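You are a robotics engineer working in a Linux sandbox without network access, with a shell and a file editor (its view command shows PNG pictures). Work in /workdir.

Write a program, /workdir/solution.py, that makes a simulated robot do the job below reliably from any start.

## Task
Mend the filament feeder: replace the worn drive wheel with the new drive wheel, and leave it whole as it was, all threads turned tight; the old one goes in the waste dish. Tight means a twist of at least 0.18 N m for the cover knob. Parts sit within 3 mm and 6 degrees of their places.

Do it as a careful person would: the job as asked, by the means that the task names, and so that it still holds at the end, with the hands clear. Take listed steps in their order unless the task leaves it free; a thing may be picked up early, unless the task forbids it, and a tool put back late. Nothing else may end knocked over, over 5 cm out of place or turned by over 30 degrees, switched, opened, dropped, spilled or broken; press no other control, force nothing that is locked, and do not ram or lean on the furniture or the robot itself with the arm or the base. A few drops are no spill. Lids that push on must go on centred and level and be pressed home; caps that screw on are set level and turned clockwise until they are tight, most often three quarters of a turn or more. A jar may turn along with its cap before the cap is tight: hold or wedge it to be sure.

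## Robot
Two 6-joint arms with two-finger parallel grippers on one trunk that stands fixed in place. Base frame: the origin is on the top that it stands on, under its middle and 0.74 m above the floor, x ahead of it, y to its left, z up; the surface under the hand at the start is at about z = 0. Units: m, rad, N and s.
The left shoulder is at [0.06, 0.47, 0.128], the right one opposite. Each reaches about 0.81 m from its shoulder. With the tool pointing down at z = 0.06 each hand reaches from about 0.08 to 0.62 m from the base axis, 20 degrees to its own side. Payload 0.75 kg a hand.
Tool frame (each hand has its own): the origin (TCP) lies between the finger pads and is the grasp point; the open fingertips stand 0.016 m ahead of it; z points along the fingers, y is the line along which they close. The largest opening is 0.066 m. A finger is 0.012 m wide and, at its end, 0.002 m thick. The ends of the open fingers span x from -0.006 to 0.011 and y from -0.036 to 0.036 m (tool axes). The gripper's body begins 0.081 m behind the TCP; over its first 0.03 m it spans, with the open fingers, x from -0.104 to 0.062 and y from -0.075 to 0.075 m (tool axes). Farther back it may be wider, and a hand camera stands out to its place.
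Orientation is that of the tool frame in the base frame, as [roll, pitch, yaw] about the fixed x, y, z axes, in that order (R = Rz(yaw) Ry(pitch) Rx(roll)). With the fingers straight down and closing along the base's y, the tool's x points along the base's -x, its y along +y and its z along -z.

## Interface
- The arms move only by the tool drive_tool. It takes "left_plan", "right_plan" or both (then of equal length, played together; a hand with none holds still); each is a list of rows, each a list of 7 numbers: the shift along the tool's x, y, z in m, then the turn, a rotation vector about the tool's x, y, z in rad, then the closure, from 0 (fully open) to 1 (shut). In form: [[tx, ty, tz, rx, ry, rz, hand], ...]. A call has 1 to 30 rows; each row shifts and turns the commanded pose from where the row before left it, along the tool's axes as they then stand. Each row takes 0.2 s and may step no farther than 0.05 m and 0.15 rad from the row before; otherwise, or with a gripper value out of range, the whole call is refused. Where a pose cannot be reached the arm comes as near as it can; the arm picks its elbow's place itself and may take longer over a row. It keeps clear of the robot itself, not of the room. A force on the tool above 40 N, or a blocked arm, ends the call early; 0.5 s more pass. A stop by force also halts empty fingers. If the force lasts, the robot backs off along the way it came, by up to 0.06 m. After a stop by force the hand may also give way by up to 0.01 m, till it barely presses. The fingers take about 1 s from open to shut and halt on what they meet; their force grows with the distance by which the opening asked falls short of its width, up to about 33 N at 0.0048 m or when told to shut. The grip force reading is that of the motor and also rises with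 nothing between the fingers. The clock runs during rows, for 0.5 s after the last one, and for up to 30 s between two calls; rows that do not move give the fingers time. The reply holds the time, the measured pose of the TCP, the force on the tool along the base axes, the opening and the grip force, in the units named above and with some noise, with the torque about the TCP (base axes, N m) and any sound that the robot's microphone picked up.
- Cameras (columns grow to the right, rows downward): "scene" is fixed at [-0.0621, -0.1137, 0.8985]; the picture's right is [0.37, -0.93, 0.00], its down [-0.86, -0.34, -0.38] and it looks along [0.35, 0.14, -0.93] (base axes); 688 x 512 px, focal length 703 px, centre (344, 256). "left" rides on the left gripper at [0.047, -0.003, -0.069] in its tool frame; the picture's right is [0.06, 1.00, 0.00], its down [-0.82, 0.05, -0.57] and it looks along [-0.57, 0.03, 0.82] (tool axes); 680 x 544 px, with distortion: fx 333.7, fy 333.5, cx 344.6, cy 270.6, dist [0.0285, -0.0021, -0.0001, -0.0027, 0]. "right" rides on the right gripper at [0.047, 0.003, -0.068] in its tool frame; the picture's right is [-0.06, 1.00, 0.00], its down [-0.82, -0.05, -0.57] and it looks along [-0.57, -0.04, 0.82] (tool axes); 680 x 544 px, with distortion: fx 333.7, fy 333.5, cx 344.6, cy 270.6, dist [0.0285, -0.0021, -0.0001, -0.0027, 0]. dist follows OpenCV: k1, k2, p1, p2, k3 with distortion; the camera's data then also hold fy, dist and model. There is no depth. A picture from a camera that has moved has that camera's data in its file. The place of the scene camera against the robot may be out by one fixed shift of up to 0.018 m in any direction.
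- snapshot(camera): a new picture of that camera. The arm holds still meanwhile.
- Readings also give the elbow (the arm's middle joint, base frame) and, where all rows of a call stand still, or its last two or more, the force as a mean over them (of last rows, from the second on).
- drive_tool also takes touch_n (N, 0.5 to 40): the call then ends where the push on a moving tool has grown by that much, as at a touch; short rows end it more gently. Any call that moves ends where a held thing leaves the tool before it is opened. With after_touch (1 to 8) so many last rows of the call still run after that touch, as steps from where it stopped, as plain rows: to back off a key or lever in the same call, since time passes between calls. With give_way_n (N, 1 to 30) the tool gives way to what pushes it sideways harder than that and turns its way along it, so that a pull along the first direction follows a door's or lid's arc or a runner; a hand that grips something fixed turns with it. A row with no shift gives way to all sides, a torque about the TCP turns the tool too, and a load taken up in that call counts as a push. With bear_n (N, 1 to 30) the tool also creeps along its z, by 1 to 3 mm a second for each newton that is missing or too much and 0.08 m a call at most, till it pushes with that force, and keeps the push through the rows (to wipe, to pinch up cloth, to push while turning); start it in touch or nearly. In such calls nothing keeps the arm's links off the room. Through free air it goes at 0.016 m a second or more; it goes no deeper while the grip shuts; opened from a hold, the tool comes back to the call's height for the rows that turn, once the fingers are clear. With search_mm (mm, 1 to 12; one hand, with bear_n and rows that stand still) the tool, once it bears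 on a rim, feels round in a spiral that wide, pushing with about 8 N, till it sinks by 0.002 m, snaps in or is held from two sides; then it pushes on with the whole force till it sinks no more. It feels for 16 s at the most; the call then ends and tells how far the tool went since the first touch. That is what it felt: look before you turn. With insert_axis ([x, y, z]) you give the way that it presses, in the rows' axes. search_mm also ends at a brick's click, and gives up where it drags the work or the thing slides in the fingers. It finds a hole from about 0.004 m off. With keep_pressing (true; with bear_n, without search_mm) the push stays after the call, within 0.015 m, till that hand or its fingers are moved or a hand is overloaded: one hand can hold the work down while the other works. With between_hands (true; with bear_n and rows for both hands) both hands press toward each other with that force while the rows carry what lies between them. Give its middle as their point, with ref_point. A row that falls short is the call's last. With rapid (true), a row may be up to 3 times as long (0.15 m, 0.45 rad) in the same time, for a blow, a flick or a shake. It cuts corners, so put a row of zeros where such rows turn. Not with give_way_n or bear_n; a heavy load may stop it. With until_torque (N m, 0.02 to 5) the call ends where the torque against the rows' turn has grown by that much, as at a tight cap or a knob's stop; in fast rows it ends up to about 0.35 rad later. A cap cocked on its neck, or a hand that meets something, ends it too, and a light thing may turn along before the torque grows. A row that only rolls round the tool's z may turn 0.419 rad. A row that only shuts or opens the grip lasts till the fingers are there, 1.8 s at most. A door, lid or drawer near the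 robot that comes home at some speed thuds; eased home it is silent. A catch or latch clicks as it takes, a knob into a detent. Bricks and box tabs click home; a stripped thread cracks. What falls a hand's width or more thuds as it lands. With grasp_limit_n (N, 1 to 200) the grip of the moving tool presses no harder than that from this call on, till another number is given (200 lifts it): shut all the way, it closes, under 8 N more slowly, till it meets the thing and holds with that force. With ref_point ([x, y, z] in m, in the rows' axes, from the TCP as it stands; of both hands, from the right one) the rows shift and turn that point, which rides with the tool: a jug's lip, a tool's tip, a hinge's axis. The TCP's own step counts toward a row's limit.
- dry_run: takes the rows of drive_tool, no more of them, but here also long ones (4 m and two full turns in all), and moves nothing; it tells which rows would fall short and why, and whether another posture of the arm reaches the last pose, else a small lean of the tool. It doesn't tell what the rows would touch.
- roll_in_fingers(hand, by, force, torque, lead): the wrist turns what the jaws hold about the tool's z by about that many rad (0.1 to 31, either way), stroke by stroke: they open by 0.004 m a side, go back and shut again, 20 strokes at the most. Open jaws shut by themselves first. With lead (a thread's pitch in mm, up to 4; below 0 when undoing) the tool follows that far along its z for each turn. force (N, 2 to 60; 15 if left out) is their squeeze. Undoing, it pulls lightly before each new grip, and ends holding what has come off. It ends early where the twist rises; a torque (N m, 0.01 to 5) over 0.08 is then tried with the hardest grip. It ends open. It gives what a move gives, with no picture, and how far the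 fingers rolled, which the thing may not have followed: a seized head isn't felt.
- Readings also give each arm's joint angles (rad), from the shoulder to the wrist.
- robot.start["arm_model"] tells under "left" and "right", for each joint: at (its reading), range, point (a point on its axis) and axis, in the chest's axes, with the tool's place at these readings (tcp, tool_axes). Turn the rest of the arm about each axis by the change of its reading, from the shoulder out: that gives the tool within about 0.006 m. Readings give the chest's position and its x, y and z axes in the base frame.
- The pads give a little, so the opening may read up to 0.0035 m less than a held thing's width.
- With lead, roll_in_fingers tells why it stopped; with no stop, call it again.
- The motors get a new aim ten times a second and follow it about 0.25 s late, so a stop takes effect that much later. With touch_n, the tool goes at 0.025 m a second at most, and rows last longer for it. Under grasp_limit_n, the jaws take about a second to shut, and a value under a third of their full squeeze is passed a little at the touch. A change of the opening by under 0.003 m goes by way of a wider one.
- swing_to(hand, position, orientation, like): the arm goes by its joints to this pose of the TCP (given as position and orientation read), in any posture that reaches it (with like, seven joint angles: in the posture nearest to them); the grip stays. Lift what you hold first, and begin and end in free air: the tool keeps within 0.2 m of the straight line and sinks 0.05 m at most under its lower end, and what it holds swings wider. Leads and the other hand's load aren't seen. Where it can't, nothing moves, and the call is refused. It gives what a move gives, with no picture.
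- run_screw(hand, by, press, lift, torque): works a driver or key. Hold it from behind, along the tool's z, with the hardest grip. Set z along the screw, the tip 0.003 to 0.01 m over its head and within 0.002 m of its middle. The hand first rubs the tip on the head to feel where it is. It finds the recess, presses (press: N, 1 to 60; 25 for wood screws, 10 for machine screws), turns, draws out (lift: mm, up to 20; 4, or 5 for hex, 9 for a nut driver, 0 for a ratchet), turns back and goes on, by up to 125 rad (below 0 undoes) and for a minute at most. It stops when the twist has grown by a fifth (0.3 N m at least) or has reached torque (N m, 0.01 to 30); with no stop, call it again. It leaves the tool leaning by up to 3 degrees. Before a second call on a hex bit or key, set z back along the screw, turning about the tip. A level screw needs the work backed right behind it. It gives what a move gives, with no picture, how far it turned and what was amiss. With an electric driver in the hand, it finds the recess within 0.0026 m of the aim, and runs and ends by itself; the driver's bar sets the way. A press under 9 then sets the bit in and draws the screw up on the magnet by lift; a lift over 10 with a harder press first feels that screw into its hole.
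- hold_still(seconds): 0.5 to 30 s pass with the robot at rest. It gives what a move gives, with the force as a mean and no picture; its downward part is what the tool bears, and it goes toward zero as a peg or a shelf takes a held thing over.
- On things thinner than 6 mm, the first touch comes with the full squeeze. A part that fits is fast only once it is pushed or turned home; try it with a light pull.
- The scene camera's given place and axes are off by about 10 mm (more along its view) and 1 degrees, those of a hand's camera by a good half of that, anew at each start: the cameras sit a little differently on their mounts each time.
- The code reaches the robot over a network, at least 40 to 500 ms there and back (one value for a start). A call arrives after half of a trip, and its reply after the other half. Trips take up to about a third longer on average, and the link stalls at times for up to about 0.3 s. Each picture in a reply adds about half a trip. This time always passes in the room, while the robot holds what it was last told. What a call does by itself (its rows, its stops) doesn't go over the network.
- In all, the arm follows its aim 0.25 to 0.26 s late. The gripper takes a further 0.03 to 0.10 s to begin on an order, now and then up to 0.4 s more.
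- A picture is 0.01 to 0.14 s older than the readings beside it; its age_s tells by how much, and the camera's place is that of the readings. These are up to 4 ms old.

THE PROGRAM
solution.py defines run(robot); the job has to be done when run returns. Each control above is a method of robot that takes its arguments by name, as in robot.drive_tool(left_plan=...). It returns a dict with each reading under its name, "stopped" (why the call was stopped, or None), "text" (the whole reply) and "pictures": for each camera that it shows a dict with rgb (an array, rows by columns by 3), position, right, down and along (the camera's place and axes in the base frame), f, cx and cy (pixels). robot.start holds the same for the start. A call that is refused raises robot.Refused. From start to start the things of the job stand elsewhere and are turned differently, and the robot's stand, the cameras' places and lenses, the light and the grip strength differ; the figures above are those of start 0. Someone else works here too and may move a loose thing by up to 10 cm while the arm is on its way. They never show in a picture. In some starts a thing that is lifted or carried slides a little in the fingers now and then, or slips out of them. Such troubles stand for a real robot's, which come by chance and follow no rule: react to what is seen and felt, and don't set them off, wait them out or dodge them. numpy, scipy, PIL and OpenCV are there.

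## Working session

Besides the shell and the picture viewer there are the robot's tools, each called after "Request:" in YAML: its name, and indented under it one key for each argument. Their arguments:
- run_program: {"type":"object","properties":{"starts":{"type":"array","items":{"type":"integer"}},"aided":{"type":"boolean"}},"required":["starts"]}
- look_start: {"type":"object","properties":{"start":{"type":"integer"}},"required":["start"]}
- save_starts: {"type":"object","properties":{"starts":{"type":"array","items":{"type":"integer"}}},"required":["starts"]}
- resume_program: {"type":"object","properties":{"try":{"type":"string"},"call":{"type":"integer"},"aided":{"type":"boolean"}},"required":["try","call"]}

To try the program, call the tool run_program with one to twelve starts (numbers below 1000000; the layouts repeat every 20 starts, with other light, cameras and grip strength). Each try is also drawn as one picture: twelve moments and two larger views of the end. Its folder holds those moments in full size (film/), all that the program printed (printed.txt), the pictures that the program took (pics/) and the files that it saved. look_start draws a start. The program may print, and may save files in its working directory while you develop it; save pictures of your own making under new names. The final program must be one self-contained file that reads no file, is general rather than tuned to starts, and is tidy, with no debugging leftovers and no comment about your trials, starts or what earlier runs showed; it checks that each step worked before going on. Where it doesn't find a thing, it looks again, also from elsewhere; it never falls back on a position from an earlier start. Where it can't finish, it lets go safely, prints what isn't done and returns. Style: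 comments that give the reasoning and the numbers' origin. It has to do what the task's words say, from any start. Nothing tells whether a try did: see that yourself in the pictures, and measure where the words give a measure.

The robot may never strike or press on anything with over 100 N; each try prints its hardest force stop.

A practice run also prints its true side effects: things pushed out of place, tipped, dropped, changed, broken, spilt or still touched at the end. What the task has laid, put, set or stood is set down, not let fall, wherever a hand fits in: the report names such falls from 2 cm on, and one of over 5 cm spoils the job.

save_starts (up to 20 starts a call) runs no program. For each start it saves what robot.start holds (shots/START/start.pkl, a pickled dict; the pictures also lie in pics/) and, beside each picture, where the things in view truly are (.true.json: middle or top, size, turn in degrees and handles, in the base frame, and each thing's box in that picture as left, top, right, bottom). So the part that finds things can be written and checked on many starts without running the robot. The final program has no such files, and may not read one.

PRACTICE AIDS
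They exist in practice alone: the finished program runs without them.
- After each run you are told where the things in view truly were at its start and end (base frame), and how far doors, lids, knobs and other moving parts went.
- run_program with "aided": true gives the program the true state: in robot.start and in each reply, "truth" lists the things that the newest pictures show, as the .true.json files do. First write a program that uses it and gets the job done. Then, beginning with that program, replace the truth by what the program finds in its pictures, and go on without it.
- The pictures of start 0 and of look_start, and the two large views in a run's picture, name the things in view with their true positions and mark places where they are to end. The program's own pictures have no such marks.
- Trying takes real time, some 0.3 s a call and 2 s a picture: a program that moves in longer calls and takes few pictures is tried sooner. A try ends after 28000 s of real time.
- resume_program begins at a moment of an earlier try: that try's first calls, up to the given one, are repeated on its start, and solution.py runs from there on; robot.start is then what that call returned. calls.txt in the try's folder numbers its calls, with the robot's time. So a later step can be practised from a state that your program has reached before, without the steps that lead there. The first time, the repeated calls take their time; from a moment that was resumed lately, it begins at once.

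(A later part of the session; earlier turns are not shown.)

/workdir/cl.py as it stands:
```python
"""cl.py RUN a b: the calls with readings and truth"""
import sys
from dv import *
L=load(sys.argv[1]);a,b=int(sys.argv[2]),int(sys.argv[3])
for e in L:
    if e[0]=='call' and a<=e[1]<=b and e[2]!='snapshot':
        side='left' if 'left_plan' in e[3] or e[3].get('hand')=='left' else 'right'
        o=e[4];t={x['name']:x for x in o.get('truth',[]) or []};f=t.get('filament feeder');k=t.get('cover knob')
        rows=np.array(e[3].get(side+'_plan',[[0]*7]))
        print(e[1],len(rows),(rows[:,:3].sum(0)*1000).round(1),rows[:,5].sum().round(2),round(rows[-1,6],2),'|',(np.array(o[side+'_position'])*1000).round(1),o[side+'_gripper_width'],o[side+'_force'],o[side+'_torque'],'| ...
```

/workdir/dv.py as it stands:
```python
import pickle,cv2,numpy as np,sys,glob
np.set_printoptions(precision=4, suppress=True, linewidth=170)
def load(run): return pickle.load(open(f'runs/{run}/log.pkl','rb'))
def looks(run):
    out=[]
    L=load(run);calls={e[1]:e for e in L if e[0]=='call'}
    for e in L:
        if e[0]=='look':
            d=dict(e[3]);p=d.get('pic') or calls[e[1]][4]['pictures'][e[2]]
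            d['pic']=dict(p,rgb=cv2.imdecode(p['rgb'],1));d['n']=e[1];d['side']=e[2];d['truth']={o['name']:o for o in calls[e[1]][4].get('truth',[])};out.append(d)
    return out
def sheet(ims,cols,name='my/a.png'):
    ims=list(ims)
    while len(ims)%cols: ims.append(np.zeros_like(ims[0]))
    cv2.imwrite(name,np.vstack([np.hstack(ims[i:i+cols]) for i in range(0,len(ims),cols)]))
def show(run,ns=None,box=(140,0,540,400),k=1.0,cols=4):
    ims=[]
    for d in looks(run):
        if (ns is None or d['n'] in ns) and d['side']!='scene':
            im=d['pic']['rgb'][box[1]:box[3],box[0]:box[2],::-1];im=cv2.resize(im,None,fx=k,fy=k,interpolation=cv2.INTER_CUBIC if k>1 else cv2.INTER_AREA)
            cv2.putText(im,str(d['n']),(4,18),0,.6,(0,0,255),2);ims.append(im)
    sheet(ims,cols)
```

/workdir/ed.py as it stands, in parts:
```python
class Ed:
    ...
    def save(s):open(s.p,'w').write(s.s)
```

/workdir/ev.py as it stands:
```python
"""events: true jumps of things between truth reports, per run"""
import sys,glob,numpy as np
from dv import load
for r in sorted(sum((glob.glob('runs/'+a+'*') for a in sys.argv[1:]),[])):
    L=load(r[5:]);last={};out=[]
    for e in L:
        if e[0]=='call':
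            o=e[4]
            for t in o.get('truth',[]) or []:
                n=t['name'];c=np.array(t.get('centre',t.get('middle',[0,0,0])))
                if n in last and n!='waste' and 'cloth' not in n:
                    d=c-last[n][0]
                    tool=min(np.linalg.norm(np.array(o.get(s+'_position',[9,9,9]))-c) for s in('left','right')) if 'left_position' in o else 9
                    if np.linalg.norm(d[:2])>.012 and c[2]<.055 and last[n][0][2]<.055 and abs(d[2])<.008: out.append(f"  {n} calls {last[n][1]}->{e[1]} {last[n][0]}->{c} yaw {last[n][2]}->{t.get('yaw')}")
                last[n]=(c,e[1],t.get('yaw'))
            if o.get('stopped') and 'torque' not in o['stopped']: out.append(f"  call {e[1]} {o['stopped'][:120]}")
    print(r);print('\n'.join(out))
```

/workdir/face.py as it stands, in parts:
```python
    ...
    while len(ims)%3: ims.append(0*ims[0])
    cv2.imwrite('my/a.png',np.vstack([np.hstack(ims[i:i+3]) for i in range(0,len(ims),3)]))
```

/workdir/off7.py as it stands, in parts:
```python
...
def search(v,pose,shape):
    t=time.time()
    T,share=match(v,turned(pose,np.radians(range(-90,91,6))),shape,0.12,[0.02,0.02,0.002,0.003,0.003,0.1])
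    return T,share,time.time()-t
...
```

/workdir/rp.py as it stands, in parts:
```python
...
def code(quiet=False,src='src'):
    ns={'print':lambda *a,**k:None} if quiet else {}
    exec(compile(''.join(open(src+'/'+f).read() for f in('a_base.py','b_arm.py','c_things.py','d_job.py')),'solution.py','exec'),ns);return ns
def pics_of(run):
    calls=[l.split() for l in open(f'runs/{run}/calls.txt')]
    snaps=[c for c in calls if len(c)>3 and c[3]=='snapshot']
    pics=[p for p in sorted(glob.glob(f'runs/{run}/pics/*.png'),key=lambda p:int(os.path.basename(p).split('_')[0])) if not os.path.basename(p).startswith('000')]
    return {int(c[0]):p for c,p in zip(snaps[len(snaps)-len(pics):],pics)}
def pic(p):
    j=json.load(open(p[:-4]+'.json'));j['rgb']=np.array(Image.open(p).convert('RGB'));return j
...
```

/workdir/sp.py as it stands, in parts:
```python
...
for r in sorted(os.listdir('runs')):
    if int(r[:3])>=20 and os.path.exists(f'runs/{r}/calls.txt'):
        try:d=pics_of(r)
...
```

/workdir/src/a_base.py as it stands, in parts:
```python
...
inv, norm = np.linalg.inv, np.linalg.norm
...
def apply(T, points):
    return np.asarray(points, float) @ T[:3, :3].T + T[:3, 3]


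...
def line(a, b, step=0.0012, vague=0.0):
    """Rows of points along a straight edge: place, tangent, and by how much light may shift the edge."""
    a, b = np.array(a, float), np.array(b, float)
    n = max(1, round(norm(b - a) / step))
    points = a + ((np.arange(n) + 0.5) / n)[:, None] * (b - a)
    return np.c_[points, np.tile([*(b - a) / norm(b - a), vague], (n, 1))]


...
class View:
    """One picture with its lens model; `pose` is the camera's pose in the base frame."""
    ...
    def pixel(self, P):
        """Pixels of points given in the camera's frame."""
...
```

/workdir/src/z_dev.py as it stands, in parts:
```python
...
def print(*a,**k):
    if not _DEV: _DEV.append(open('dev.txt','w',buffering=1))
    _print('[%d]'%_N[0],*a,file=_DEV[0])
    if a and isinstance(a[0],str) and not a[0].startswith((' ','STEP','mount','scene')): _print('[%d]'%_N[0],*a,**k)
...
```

View /workdir/runs/052_start744/film.png

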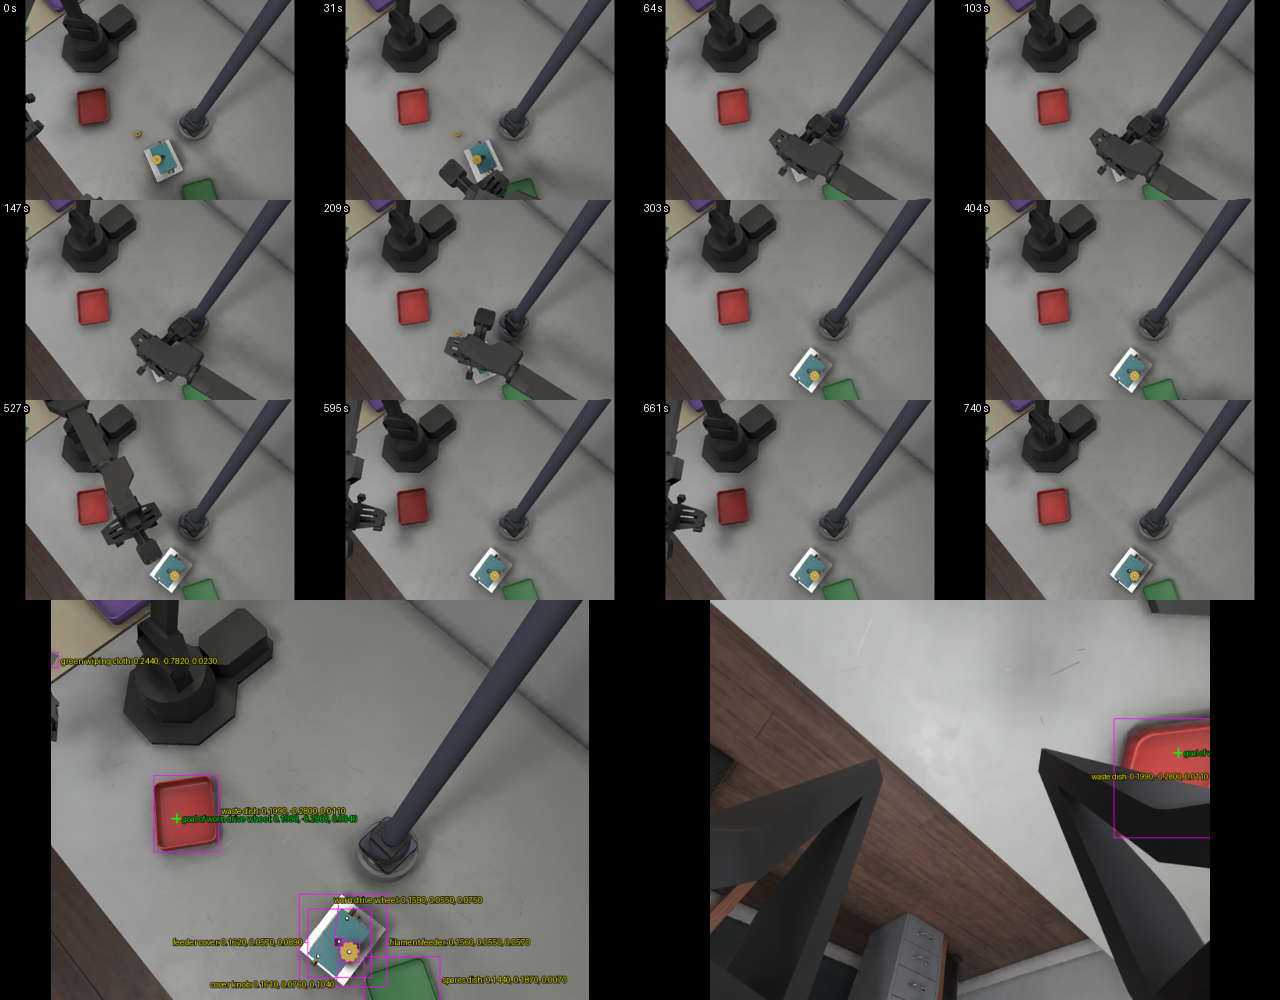

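```bash
cd /workdir; python3 cl.py 052_start744 56 112 | cut -c1-200; grep -h "seated knob" runs/052_start744/dev.txt | head -30
```

```text
56 9 [0. 0. 0.] -3.14 1.0 | [168.3  10.8 110. ] 0.0251 [1.9, -4.6, 11.6] [0.24, -0.01, -0.1] | ([0.149, 0.015, 0.05], 72.0) -42.0 
57 2 [-1.2 -0.6 -8.7] -0.0 0.42 | [168.3  10.4 109.8] 0.0382 [1.6, -8.1, 1.8] [0.15, 0.01, 0.0] | ([0.149, 0.015, 0.05], 72.0) -42.0 
58 9 [0. 0. 0.] 3.14 0.42 | [168.3  11.3 110.2] 0.0382 [0.2, 1.4, -2.2] [0.11, 0.07, 0.03] | ([0.149, 0.015, 0.05], 72.0) -42.0 
60 2 [-2.   0.9  5.6] 0.04 0.42 | [168.2  11.4 112.1] 0.0382 [-3.6, 12.3, -1.7] [-0.19, -0.13, 0.0] | ([0.149, 0.015, 0.05], 72.0) -42.0 
61 2 [-1.5  1.5 -9.3] 0.0 0.42 | [167.4  10.8 113.8] 0.0382 [-1.2, 7.1, -3.9] [-0.2, -0.06, 0.04] | ([0.149, 0.015, 0.05], 72.0) -42.0 
62 2 [0. 0. 0.] 0.0 1.0 | [167.4  10.8 114.1] 0.0251 [-1.4, 6.3, -0.8] [-0.36, 0.04, 0.08] | ([0.149, 0.015, 0.05], 72.0) -42.0 
63 2 [ 1.1 -3.4  9.5] 0.0 1.0 | [167.4  10.8 114. ] 0.0251 [2.0, -7.1, 11.9] [0.48, 0.04, -0.01] | ([0.149, 0.015, 0.05], 72.0) -42.0 
64 9 [0. 0. 0.] -3.14 1.0 | [168.1  10.6 114. ] 0.0251 [1.4, -3.1, 7.7] [-0.01, 0.01, -0.07] | ([0.149, 0.015, 0.05], 72.0) 136.0 
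65 2 [-0.4 -1.  -8.4] -0.0 0.42 | [167.4  10.4 114.1] 0.0382 [-0.4, 2.6, -1.7] [-0.19, -0.14, -0.02] | ([0.149, 0.015, 0.05], 72.0) 136.0 
66 9 [0. 0. 0.] 3.14 0.42 | [167.5  10.7 114.3] 0.0382 [0.5, -2.1, -1.4] [0.05, 0.09, 0.02] | ([0.149, 0.015, 0.05], 72.0) 136.0 
68 2 [0. 0. 0.] 0.0 1.0 | [167.5  10.6 114.4] 0.0251 [1.3, -4.7, 3.7] [0.14, 0.03, 0.02] | ([0.149, 0.015, 0.05], 72.0) 136.0 
69 2 [-0.3 -0.9  8. ] 0.0 1.0 | [167.4  10.6 114.4] 0.0251 [0.5, -1.8, 7.1] [0.26, -0.08, 0.04] | ([0.149, 0.015, 0.05], 72.0) 136.0 
70 9 [0. 0. 0.] -3.14 1.0 | [167.9  10.7 114.4] 0.0251 [2.0, -2.7, 7.9] [0.15, 0.05, -0.09] | ([0.149, 0.015, 0.05], 72.0) -44.0 
71 2 [-0.1 -0.7 -8.4] 0.0 0.42 | [167.9  10.5 115.9] 0.0382 [1.2, -3.6, 1.6] [0.22, 0.01, -0.07] | ([0.149, 0.015, 0.05], 72.0) -44.0 
72 9 [0. 0. 0.] 3.14 0.42 | [167.7  10.1 115.9] 0.0382 [-0.5, 0.3, -0.9] [0.01, 0.01, -0.01] | ([0.149, 0.015, 0.05], 72.0) -44.0 
74 2 [-0.2 -0.4  3.6] -0.0 0.42 | [167.8   9.2 115.9] 0.0382 [1.4, -3.9, 2.9] [0.22, 0.03, 0.02] | ([0.149, 0.015, 0.05], 72.0) -44.0 
75 2 [ 0.1 -0.1  3. ] -0.0 0.42 | [167.9   9.  112.7] 0.0382 [1.0, -5.8, 2.5] [0.24, 0.13, 0.03] | ([0.149, 0.015, 0.05], 72.0) -44.0 
76 2 [0. 0. 0.] 0.0 1.0 | [168.2  10.6 111.7] 0.0251 [2.0, -3.6, 5.2] [0.23, 0.11, -0.01] | ([0.149, 0.015, 0.05], 72.0) -45.0 
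77 2 [ 0.9 -1.7  8.5] 0.0 1.0 | [168.2  10.7 111.5] 0.0251 [1.8, -6.4, 14.7] [0.53, 0.1, -0.01] | ([0.149, 0.015, 0.05], 72.0) -45.0 
78 9 [0. 0. 0.] -3.14 1.0 | [167.5  10.6 111.4] 0.0251 [-0.8, -2.5, 10.6] [0.44, 0.01, -0.13] | ([0.149, 0.015, 0.05], 72.0) 135.0 
79 2 [ 0.9 -0.9 -8.1] 0.0 0.42 | [166.6  10.9 108.5] 0.0382 [1.6, -7.6, 1.6] [0.22, -0.02, -0.02] | ([0.149, 0.015, 0.05], 72.0) 135.0 
80 2 [  1.3  -1.2 -11.8] -0.0 0.42 | [166.2  11.7 108.4] 0.0382 [0.5, -1.6, -4.3] [-0.18, -0.15, -0.05] | ([0.149, 0.015, 0.05], 72.0) 135.0 
81 9 [0. 0. 0.] 3.14 0.42 | [166.2  12.1 110.7] 0.0382 [1.7, -4.2, -1.9] [0.14, 0.06, 0.02] | ([0.149, 0.015, 0.05], 72.0) 135.0 
83 2 [ 2.6  0.2 13.1] 0.05 0.42 | [166.7  11.5 111.7] 0.0382 [-3.6, 12.6, -2.4] [-0.25, -0.01, 0.03] | ([0.149, 0.015, 0.05], 72.0) 135.0 
84 2 [  0.4   2.  -10.6] -0.0 0.42 | [167.9   9.8 114.6] 0.0382 [-2.1, 3.6, -3.4] [0.03, 0.07, 0.01] | ([0.149, 0.015, 0.05], 72.0) 135.0 
85 2 [0. 0. 0.] 0.0 1.0 | [168.7  10.  114.6] 0.0251 [-1.8, 3.8, 0.2] [-0.13, 0.1, -0.01] | ([0.15, 0.015, 0.05], 72.0) 133.0 
86 2 [-0.1 -2.9  9.8] 0.0 1.0 | [168.8  10.1 114.4] 0.0251 [1.4, -5.3, 12.5] [0.43, 0.2, -0.01] | ([0.15, 0.015, 0.05], 72.0) 133.0 
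87 9 [0. 0. 0.] -3.14 1.0 | [167.2  10.3 114.7] 0.0251 [-1.6, 4.7, 3.4] [-0.07, -0.01, -0.07] | ([0.15, 0.015, 0.05], 72.0) -47.0 
88 2 [ 1.7 -0.5 -8.4] 0.0 0.42 | [167.3  10.2 114.7] 0.0391 [1.4, -3.2, 0.4] [0.17, 0.0, -0.03] | ([0.15, 0.015, 0.05], 72.0) -47.0 
89 9 [0. 0. 0.] 3.14 0.42 | [167.6  10.1 114.9] 0.0391 [0.0, -1.0, -1.3] [0.17, 0.09, 0.01] | ([0.15, 0.015, 0.05], 72.0) -47.0 
91 2 [ 1.4 -0.3 10.5] 0.04 0.42 | [166.8  10.6 111.1] 0.0391 [-2.5, 7.5, -1.0] [-0.16, -0.08, 0.04] | ([0.15, 0.015, 0.05], 72.0) -47.0 
92 2 [0. 0. 0.] 0.0 1.0 | [166.9  10.3 111.1] 0.0252 [-1.4, 5.3, 2.2] [-0.28, 0.11, 0.02] | ([0.15, 0.015, 0.05], 72.0) -48.0 
93 2 [-1.  -0.5 -0.2] 0.0 1.0 | [166.9  10.3 111.1] 0.0252 [-0.2, 1.2, 3.5] [-0.05, 0.1, 0.01] | ([0.15, 0.015, 0.05], 72.0) -48.0 
94 9 [0. 0. 0.] -3.14 1.0 | [169.1  10.1 111.3] 0.0252 [2.5, -1.8, 7.7] [-0.08, -0.05, -0.07] | ([0.15, 0.015, 0.05], 72.0) 131.0 
95 2 [-2.  -0.8 -8.7] -0.0 0.42 | [168.8  10.  111.4] 0.0382 [-0.9, 1.6, -2.3] [-0.12, -0.01, -0.03] | ([0.15, 0.015, 0.05], 72.0) 131.0 
96 9 [0. 0. 0.] 3.14 0.42 | [168.9   9.8 111.8] 0.0382 [0.2, -1.1, -0.4] [0.19, 0.15, 0.02] | ([0.15, 0.015, 0.05], 72.0) 131.0 
98 2 [-2.5  1.2 -4.1] 0.03 0.42 | [168.8  10.1 114.2] 0.0382 [-1.1, 4.6, -4.0] [-0.21, -0.06, 0.06] | ([0.15, 0.015, 0.05], 72.0) 131.0 
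99 2 [0. 0. 0.] 0.0 1.0 | [168.7  10.2 114.7] 0.0251 [-0.6, 5.9, -2.1] [-0.28, 0.0, 0.05] | ([0.15, 0.015, 0.05], 72.0) 131.0 
100 2 [ 1.  -2.3  8.9] -0.0 1.0 | [168.7  10.2 114.7] 0.0251 [1.4, -3.7, 7.5] [0.15, 0.09, -0.01] | ([0.15, 0.015, 0.05], 72.0) 131.0 
101 9 [0. 0. 0.] -3.14 1.0 | [167.6  10.2 114.8] 0.0251 [-1.8, 5.0, 0.3] [-0.18, -0.01, -0.08] | ([0.15, 0.015, 0.05], 72.0) -50.0 
102 2 [ 1.3 -0.8 -8.5] 0.0 0.42 | [167.7  10.1 114.9] 0.0382 [-0.5, 0.2, -1.8] [-0.24, -0.1, -0.03] | ([0.15, 0.015, 0.05], 72.0) -50.0 
103 8 [0. 0. 0.] 2.51 0.42 | [167.2  10.  115.3] 0.0382 [2.7, -6.0, 1.7] [0.15, 0.14, 0.04] | ([0.15, 0.015, 0.05], 72.0) -50.0 
105 2 [0. 0. 0.] 0.0 1.0 | [167.7   9.7 115.4] 0.0254 [0.0, -0.9, -0.7] [0.08, 0.12, 0.01] | ([0.15, 0.015, 0.05], 72.0) -49.0 
106 2 [0. 0. 0.] 0.0 1.0 | [167.7   9.7 115.4] 0.0254 [0.6, -1.4, -0.2] [0.08, 0.12, -0.01] | ([0.15, 0.015, 0.05], 72.0) -49.0 
107 3 [ -1.4   1.2 -15.3] 0.01 1.0 | [167.4  11.8 116.7] 0.0253 [-2.3, 9.2, -13.4] [-0.32, -0.13, 0.01] | ([0.15, 0.017, 0.05], 73.0) -48.0 
109 4 [-2.2  1.4 -8.6] 0.0 1.0 | [167.2  10.3 121.2] 0.0253 [-2.1, 7.7, -18.2] [-0.32, -0.25, 0.03] | ([0.153, 0.016, 0.054], 73.0) -48.0 
111 3 [ -0.5  -0.5 -30.6] -0.0 1.0 | [167.2   9.6 145.2] 0.0253 [-0.7, 1.8, -18.9] [-0.39, -0.16, 0.01] | ([0.156, 0.017, 0.076], 74.0) -47.0 
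112 5 [101.1 -46.6  -7.1] 0.0 1.0 | [200.1  43.9 119.2] 0.0253 [1.2, 15.2, -2.8] [-0.23, 0.01, -0.05] | ([0.183, 0.048, 0.052], 80.0) -46.0 : the force on the too
[21]   seated knob 0.95 [-0.13 -0.07 -0.03] [ 0.24 -0.09] 7.1
[23]   seated knob 0.95 [-0.15 -0.12  0.5 ] [0.08 0.45] 7.1
[25]   seated knob 0.97 [-0.11 -0.2   0.47] [0.03 0.6 ] 7.1
[27]   seated knob 0.98 [-0.16 -0.17  0.48] [-0.   0.5] 7.0
[35]   seated knob 0.95 [-0.1  -0.23  0.72] [-0.21  0.52] 6.9
[42]   seated knob 0.95 [-0.06 -0.27  1.28] [0.01 0.53] 6.2
[50]   seated knob 0.95 [-0.01 -0.25  1.75] [-0.13  0.48] 4.2
[59]   seated knob 0.98 [-0.05 -0.23  2.26] [-0.1   0.64] 1.1
[67]   seated knob 0.98 [-0.1  -0.19  2.71] [0.09 0.68] -0.6
[73]   seated knob 0.93 [-0.12 -0.21  3.29] [-0.01  0.65] -1.3
[82]   seated knob 0.95 [ 0.04 -0.25  3.91] [-0.11  0.64] -2.0
[90]   seated knob 0.97 [-0.02 -0.34  4.68] [-0.04  0.57] 31.8
[97]   seated knob 0.96 [-0.39 -0.03  4.62] [-0.19  0.56] 30.3
[104]   seated knob 0.97 [-0.06  0.08  4.99] [0.01 0.71] 29.7
```

```bash
cd /workdir; cat > pl.py <<'EOF'
import glob,re,numpy as np,collections
R=collections.defaultdict(list)
for f in sorted(glob.glob('runs/*/dev.txt')):
    r=f.split('/')[1]
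    if int(r[:3])<43:continue
    step=None;k=0
    for l in open(f):
        if 'STEP' in l: step=l.split('STEP')[1].strip();k=0
        m=re.search(r'pulled \[(.*?)\] (\S+) \[(.*?)\]',l)
        if m:
            g=list(map(float,m[1].split()));F=list(map(float,m[3].split(',')))
            R[step,k%3].append((r,l.split()[0],g[2],F[2]));k+=1
for k in sorted(R):
    a=np.array([x[2:] for x in R[k]])
    print(k,len(a),'rise',np.percentile(a[:,0],[0,5,50,95,100]).round(1),'Fz',np.percentile(a[:,1],[0,2,5,50,95,100]).round(1),[x[:2]+x[2:] for x in sorted(R[k],key=lambda x:x[3])[:2]])
print()
for f in sorted(glob.glob('runs/*/dev.txt')):
    r=f.split('/')[1]
    if int(r[:3])<46:continue
    seq=[];on=False
    for l in open(f):
        if 'STEP' in l:
            if on:break
            on=True
        m=re.search(r'seated knob \S+ \[(.*?)\]',l)
        if on and m: seq.append(float(m[1].split()[2]))
    print(r,len(seq),np.array(seq[-8:]).round(1))
EOF
python3 pl.py
```

```text
('cover in the hand', 0) 2 rise [2.  2.1 3.2 4.4 4.5] Fz [-0.8 -0.8 -0.7 -0.1  0.6  0.7] [('046_start699', '[352]', 2.0, -0.8), ('046_start659', '[400]', 4.5, 0.7)]
('cover in the hand', 1) 2 rise [6.6 6.8 8.2 9.6 9.8] Fz [-4.  -4.  -3.9 -3.  -2.2 -2.1] [('046_start699', '[354]', 6.6, -4.0), ('046_start659', '[402]', 9.8, -2.1)]
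('cover in the hand', 2) 2 rise [12.5 12.7 14.6 16.4 16.6] Fz [-4.3 -4.3 -4.3 -4.2 -4.  -4. ] [('046_start659', '[404]', 12.5, -4.3), ('046_start699', '[356]', 16.6, -4.0)]
('cover on its seat', 0) 78 rise [0.9 1.3 3.6 6.2 6.8] Fz [-8.2 -7.5 -7.2 -5.6 -2.2 -0.2] [('043_start515', '[137]', 1.2, -8.2), ('052_start770', '[157]', 2.4, -7.6)]
('cover on its seat', 1) 78 rise [ 5.4  7.2  9.8 12.2 13.6] Fz [-8.8 -8.  -7.1 -5.8 -2.4  0.1] [('046_start644', '[171]', 6.8, -8.8), ('043_start514', '[139]', 7.5, -8.3)]
('cover on its seat', 2) 78 rise [24.  27.5 29.4 31.5 33.8] Fz [-7.6 -7.  -6.9 -5.9 -3.8 -1.9] [('048_start690', '[166]', 29.7, -7.6), ('047_start673', '[164]', 30.9, -7.1)]
('knob on its seat', 0) 80 rise [0.  1.1 3.9 6.3 7.6] Fz [-13.4  -7.3  -7.1  -5.1  -0.8   0.5] [('052_start744', '[107]', 1.3, -13.4), ('043_start512', '[108]', 1.1, -7.3)]
('knob on its seat', 1) 80 rise [ 0.3  6.8  9.8 11.8 14.5] Fz [-18.2  -9.7  -6.5  -5.   -2.7   2.3] [('052_start744', '[109]', 5.8, -18.2), ('046_start659', '[148]', 0.3, -14.0)]
('knob on its seat', 2) 78 rise [19.  19.4 21.6 23.6 29.1] Fz [-7.5 -6.7 -6.3 -5.3 -2.   1. ] [('047_start665', '[126]', 20.1, -7.5), ('046_start640', '[135]', 21.3, -6.9)]
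('worn wheel on its seat', 0) 78 rise [0.1 1.  3.8 6.6 7.7] Fz [-7.5 -7.5 -7.3 -5.4 -2.5  0.4] [('045_start619', '[215]', 6.5, -7.5), ('045_start631', '[199]', 2.1, -7.5)]
('worn wheel on its seat', 1) 78 rise [ 4.2  6.2  9.2 11.1 15.3] Fz [-8.5 -7.7 -7.3 -5.9 -1.1  1.4] [('044_start609', '[188]', 6.5, -8.5), ('045_start604', '[201]', 8.2, -7.9)]
('worn wheel on its seat', 2) 78 rise [21.1 23.  25.  27.5 29.6] Fz [-7.3 -7.2 -6.8 -5.7 -4.1 -1.9] [('044_start609', '[190]', 27.6, -7.3), ('043_start515', '[172]', 24.4, -7.2)]

046_start619 8 [0.4 0.2 0.2 0.2 0.4 0.7 1.2 1.8]
046_start639 18 [3.1 3.6 4.2 4.7 5.1 5.6 6.  5.9]
046_start640 18 [3.2 3.7 4.2 4.7 5.2 5.7 6.  6. ]
046_start644 18 [3.1 3.7 4.1 4.6 5.1 5.5 5.9 5.8]
046_start648 27 [4.7 5.  5.3 5.6 5.9 6.  6.  5.9]
046_start651 18 [2.8 3.4 3.8 4.3 4.8 5.3 5.7 5.6]
046_start653 18 [2.9 3.4 3.9 4.4 4.9 5.4 5.7 5.7]
046_start657 18 [2.8 3.2 3.7 4.3 4.7 5.2 5.6 5.6]
046_start658 18 [2.8 3.3 3.7 4.2 4.7 5.2 5.5 5.5]
046_start659 18 [3.2 3.8 4.3 4.7 5.3 5.9 6.2 6. ]
046_start679 18 [3.1 3.6 4.1 4.6 5.  5.7 6.  5.9]
046_start699 19 [3.7 4.2 4.7 5.4 5.7 6.1 6.2 6.1]
047_start619 19 [3.7 4.2 4.7 5.3 5.8 6.2 6.3 6. ]
047_start648 27 [4.6 4.9 5.2 5.4 5.8 5.9 5.9 5.8]
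047_start659 18 [3.1 3.6 4.2 4.6 5.2 5.7 5.7 6.1]
047_start662 18 [2.9 3.3 3.9 4.4 4.8 5.4 5.7 5.7]
047_start664 19 [3.8 4.3 4.9 5.3 5.7 6.1 6.1 5.9]
047_start665 18 [3.2 3.7 4.2 4.7 5.2 5.8 6.1 6. ]
047_start666 19 [3.5 4.  4.4 5.  5.3 5.7 5.8 5.8]
047_start668 28 [5.  5.3 5.6 5.8 6.1 6.1 6.  6.1]
047_start671 18 [2.9 3.4 3.9 4.3 4.9 5.4 5.9 5.7]
047_start673 19 [3.2 3.8 4.2 4.5 5.2 5.6 5.7 5.7]
047_start677 18 [2.9 3.4 3.8 4.4 4.8 5.3 5.6 5.7]
047_start678 18 [3.2 3.7 4.2 4.7 5.2 5.7 6.1 6. ]
048_start619 18 [3.3 3.8 4.3 4.8 5.3 5.8 6.1 6.2]
048_start639 19 [3.7 4.1 4.5 4.9 5.4 6.  6.  6. ]
048_start648 27 [4.8 5.  5.2 5.7 5.6 5.9 5.9 6. ]
048_start657 18 [2.8 3.4 3.7 4.2 4.8 5.4 5.7 5.7]
048_start677 19 [3.3 3.8 4.2 4.8 5.3 5.7 5.7 5.7]
048_start683 18 [3.1 3.6 4.1 4.3 4.9 5.4 5.8 5.7]
048_start687 18 [3.2 3.8 4.3 4.6 5.1 5.7 6.  5.8]
048_start688 28 [4.8 5.1 5.5 5.7 6.  5.9 5.9 5.9]
048_start690 18 [2.8 3.3 3.8 4.2 4.8 5.2 5.6 5.6]
048_start691 19 [3.2 3.8 4.3 4.9 5.3 5.7 5.7 5.7]
048_start692 19 [3.6 4.2 4.7 5.2 5.6 6.1 6.2 6.1]
048_start698 18 [3.2 3.6 4.1 4.6 5.2 5.6 6.1 6. ]
052_start688 28 [4.9 5.2 5.4 5.7 5.9 5.9 5.8 6. ]
052_start744 14 [1.8 2.3 2.7 3.3 3.9 4.7 4.6 5. ]
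052_start761 4 [-0.8 -0.2 -0.1 -0. ]
052_start762 19 [3.5 4.  4.5 4.9 5.4 5.8 5.8 5.8]
052_start763 19 [3.3 3.8 4.3 4.8 5.4 5.7 5.8 5.8]
052_start765 18 [3.  3.5 4.1 4.7 5.1 5.6 5.9 5.8]
052_start767 18 [3.1 3.6 4.1 4.6 5.2 5.6 6.  6. ]
052_start770 18 [2.9 3.4 3.9 4.4 4.9 5.4 5.7 5.7]
```

```bash
cd /workdir; grep -v '^\[[0-9]*\]    try' runs/052_start762/dev.txt | cut -c1-190 | awk -F'[][]' '$2>=222 && $2<=275'; python3 cl.py 052_start762 228 246 | cut -c1-220; python3 ev.py 052_start762 | tail; python3 - <<'EOF'
import pickle
s=pickle.load(open('shots/0/start.pkl','rb'))
for k in('left','right'):print(k,s['arm_model'][k]['range'],s['arm_model'][k]['at'])
EOF
```

```text
[223]   set down [ 0.19 -0.23  0.  ] 20.0
[226]   sight worn wheel 1.00 [-0.47 -0.58  0.38 -0.21  0.42 -0.55]
[226] STEP new wheel on the table
[230]   sight new wheel 1.00 [ -7.94   4.98  -2.23   0.1    0.09 -76.  ]
[234]   sight new wheel 0.99 [ 2.58 -0.6   2.29  0.13  0.24  1.09]
[236]   sight new wheel 0.96 [ 0.88 -0.38 -0.2   0.12  0.29 -0.52]
[238]   sight new wheel 0.95 [ 0.29  0.05  0.19  0.07  0.18 -0.73]
[239]   grasp miss [264.   0.] [ 0.93 -0.42 -0.04 -0.17 -0.09 -0.28]
[240]   width 0.0165
[240] STEP new wheel in the hand
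[241]    > stopped in row 7 (left hand): the held thing left the tool; the commanded pose is now the measured one
[241] Trouble: the left arm stopped: stopped in row 7 (left hand): the held thing left the tool; the commanded pose is now the measured one.
[242] STEP new wheel astray
[245]   sight new wheel 0.00 False
[245]   sight new wheel 0.00 False
[247]   sight new wheel 0.00 False
[247]   sight new wheel 0.00 False
[249]   sight new wheel 0.00 False
[249]   sight new wheel 0.00 False
[255]   feeder True 0.86 [-1.37 -1.65  0.39 -0.44  0.78 -0.12]
[255]   sight new wheel 0.00 False
[255]   sight new wheel 0.00 False
[258]   feeder True 0.84 [ 2.45  0.9   0.34  0.26 -0.73  0.1 ]
[258]   sight new wheel 0.12 [-27.87  -7.03  -0.17   0.     0.    25.71]
[258]   sight new wheel 0.23 [-31.21  -0.21   9.39  95.19 -15.21  25.75]
[264]   feeder True 0.85 [-1.74 -0.29 -0.07 -0.49  0.33 -0.25]
[264]   sight new wheel 0.00 False
[264]   sight new wheel 0.00 False
[267]   feeder True 0.88 [-0.42 -0.37  0.11  0.2   0.52  0.14]
[267]   sight new wheel 0.00 [-14.06 -29.61 -47.     0.    -0.    48.52]
[267]   sight new wheel 0.00 [-14.06 -29.61 -47.     0.    -0.    48.52]
[273]   feeder True 0.86 [ 1.87  1.76  0.07  0.38 -0.89 -0.11]
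[273]   sight new wheel 0.00 False
[273]   sight new wheel 0.00 [-55.98 -24.97 -38.    87.13  24.27 -24.27]
[275]   feeder True 0.88 [-0.83 -2.25 -0.36 -0.55  0.24  0.06]
[275]   sight new wheel 0.34 [   4.28  -49.85  -46.9    -0.01   -0.   -102.57]
[275]   sight new wheel 0.34 [   4.28  -49.85  -46.9    -0.01   -0.   -102.57]
228 9 [ -18.6 -258.6   -4.5] -0.8 0.64 | [ 299.4 -468.8  157.6] 0.0238 [-6.7, 0.6, -3.4] [0.03, 0.13, 0.0] | ([0.212, -0.032, 0.05], 59.0) 170.0 
229 12 [-150.8 -330.6    6.4] 0.66 0.0 | [ 70.6 182.1 140.8] 0.0661 [0.4, 5.5, 0.0] [0.24, 0.09, 0.04] | ([0.212, -0.032, 0.05], 59.0) 170.0 
231 3 [ 13.  -10.2 -16.5] 0.09 0.0 | [ 61.8 189.6 152.6] 0.0661 [0.8, -8.5, -0.6] [-0.21, -0.08, 0.01] | ([0.212, -0.032, 0.05], 59.0) 170.0 
232 2 [0. 0. 0.] 0.0 0.64 | [ 61.2 190.4 153.3] 0.0244 [-0.2, -7.8, 0.4] [-0.1, -0.11, 0.0] | ([0.212, -0.032, 0.05], 59.0) 170.0 
233 5 [ -1.3  -1.5 103.2] -0.0 0.64 | [ 58.5 189.7  58.6] 0.0244 [1.1, -0.1, 5.3] [0.23, 0.04, -0.05] | ([0.212, -0.032, 0.05], 59.0) 170.0 
235 2 [-2.1  4.6 18.5] -0.03 0.64 | [ 63.  187.3  39.3] 0.0244 [-0.2, -0.4, 4.0] [0.25, 0.0, -0.04] | ([0.212, -0.032, 0.05], 59.0) 170.0 
237 2 [ 0.1  0.2 11.4] 0.02 0.64 | [ 63.3 186.5  28.3] 0.0244 [-1.1, -0.8, 3.3] [0.25, 0.0, 0.02] | ([0.212, -0.032, 0.05], 59.0) 170.0 
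239 2 [0.9 0.3 6.2] 0.02 0.64 | [ 64.5 187.   22. ] 0.0244 [0.3, 0.0, 3.7] [0.17, 0.0, -0.03] | ([0.212, -0.032, 0.05], 59.0) 170.0 
240 2 [0. 0. 0.] 0.0 1.0 | [ 64.5 187.3  21.5] 0.0165 [0.8, 1.7, 2.3] [-0.26, 0.03, 0.05] | ([0.212, -0.032, 0.05], 59.0) 170.0 
241 7 [  -5.9   -0.8 -141.9] 0.0 1.0 | [ 64.2 186.9 153.2] 0.0 [-0.6, 0.5, 0.8] [0.04, -0.06, -0.02] | ([0.212, -0.032, 0.05], 59.0) 170.0 : the held thing left 
242 2 [ 0. -0.  0.] -0.0 0.85 | [ 64.2 187.  153.1] 0.0099 [0.3, -0.2, 1.4] [0.1, -0.04, -0.03] | ([0.212, -0.032, 0.05], 59.0) 170.0 
243 13 [ 0.4 -0.2 10.3] 1.38 0.85 | [ 63.9 186.9 144.8] 0.0099 [-0.2, 2.7, 1.8] [0.02, 0.07, 0.04] | ([0.212, -0.032, 0.05], 59.0) 170.0 
244 2 [0. 0. 0.] 0.0 0.0 | [ 62.8 186.8 144.3] 0.0661 [-0.1, -0.2, 1.6] [-0.11, -0.08, -0.01] | ([0.212, -0.032, 0.05], 59.0) 170.0 
246 26 [ -3.   0. -14.] -2.94 0.0 | [ 64.9 188.  154.9] 0.0661 [-0.2, 3.6, -3.4] [-0.25, 0.0, -0.03] | ([0.212, -0.032, 0.05], 59.0) 170.0 
runs/052_start762
  new drive wheel calls 240->241 [0.066 0.184 0.008]->[-0.125  0.196  0.008] yaw 18.0->10.0
  call 241 stopped in row 7 (left hand): the held thing left the tool; the commanded pose is now the measured one
left [[-3.05433, 3.05433], [-1.81514, 1.22173], [0.0, 0.0], [0.03491, 3.10669], [-3.05433, 3.05433], [-1.8326, 2.19911], [-3.05433, 3.05433]] [0.69132, 0.06912, 0.0, 1.39871, -0.00017, 1.68651, 0.6901]
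right [[-3.05433, 3.05433], [-1.81514, 1.22173], [0.0, 0.0], [0.03491, 3.10669], [-3.05433, 3.05433], [-1.8326, 2.19911], [-3.05433, 3.05433]] [0.91926, 0.36634, 0.0, 1.05994, 0.00017, 1.72508, 0.917]
```

View /workdir/runs/052_start762/film.png

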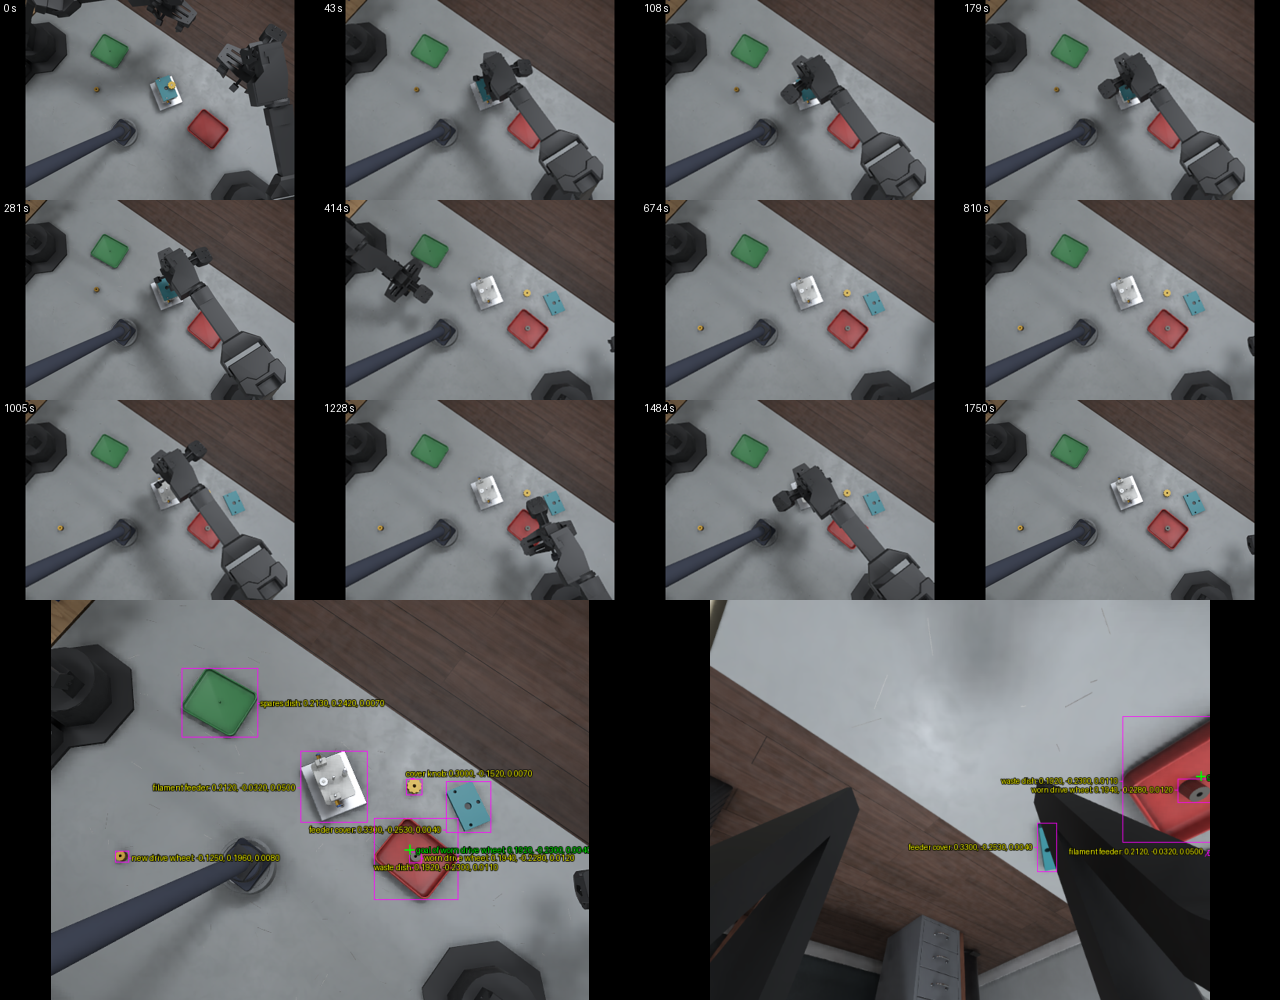

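```bash
cd /workdir; cat > rear.py <<'EOF'
from rp import *
import cv2
ns=code(True);globals().update({k:v for k,v in ns.items() if k[0]!='_' and k!='print'})
tiles=[];done=set()
for r in sorted(os.listdir('runs'),reverse=True):
    l=int(r.split('start')[1])%20
    if l in done or not os.path.exists(f'runs/{r}/calls.txt'):continue
    try:d=pics_of(r)
    except Exception:continue
    s=[n for n,p in d.items() if 'scene' in p and n<25]
    if not s:continue
    p=pic(d[s[0]]);v=View(p)
    ys,xs=np.mgrid[0:300,0:300];P=np.stack([.55-ys*.0036,.54-xs*.0036,0*xs],-1)
    px=v.pixel(apply(inv(v.pose),P)).astype(np.float32)
    if not (0<px[225:,100:200,0].mean()<688 and 0<px[225:,100:200,1].mean()<512):continue
    done.add(l);im=cv2.remap(p['rgb'],px[...,0],px[...,1],1)
    for x in(0,-.25):cv2.line(im,(0,int((.55-x)/.0036)),(299,int((.55-x)/.0036)),(255,255,0),1)
    cv2.putText(im,r,(3,12),0,.4,(255,255,255));tiles.append(im)
    if len(tiles)==12:break
tiles+= [0*tiles[0]]*(12-len(tiles))
Image.fromarray(np.vstack([np.hstack(tiles[i:i+4]) for i in(0,4,8)])).save('my/a.png')
EOF
python3 rear.py
```

```text
(no output)
```

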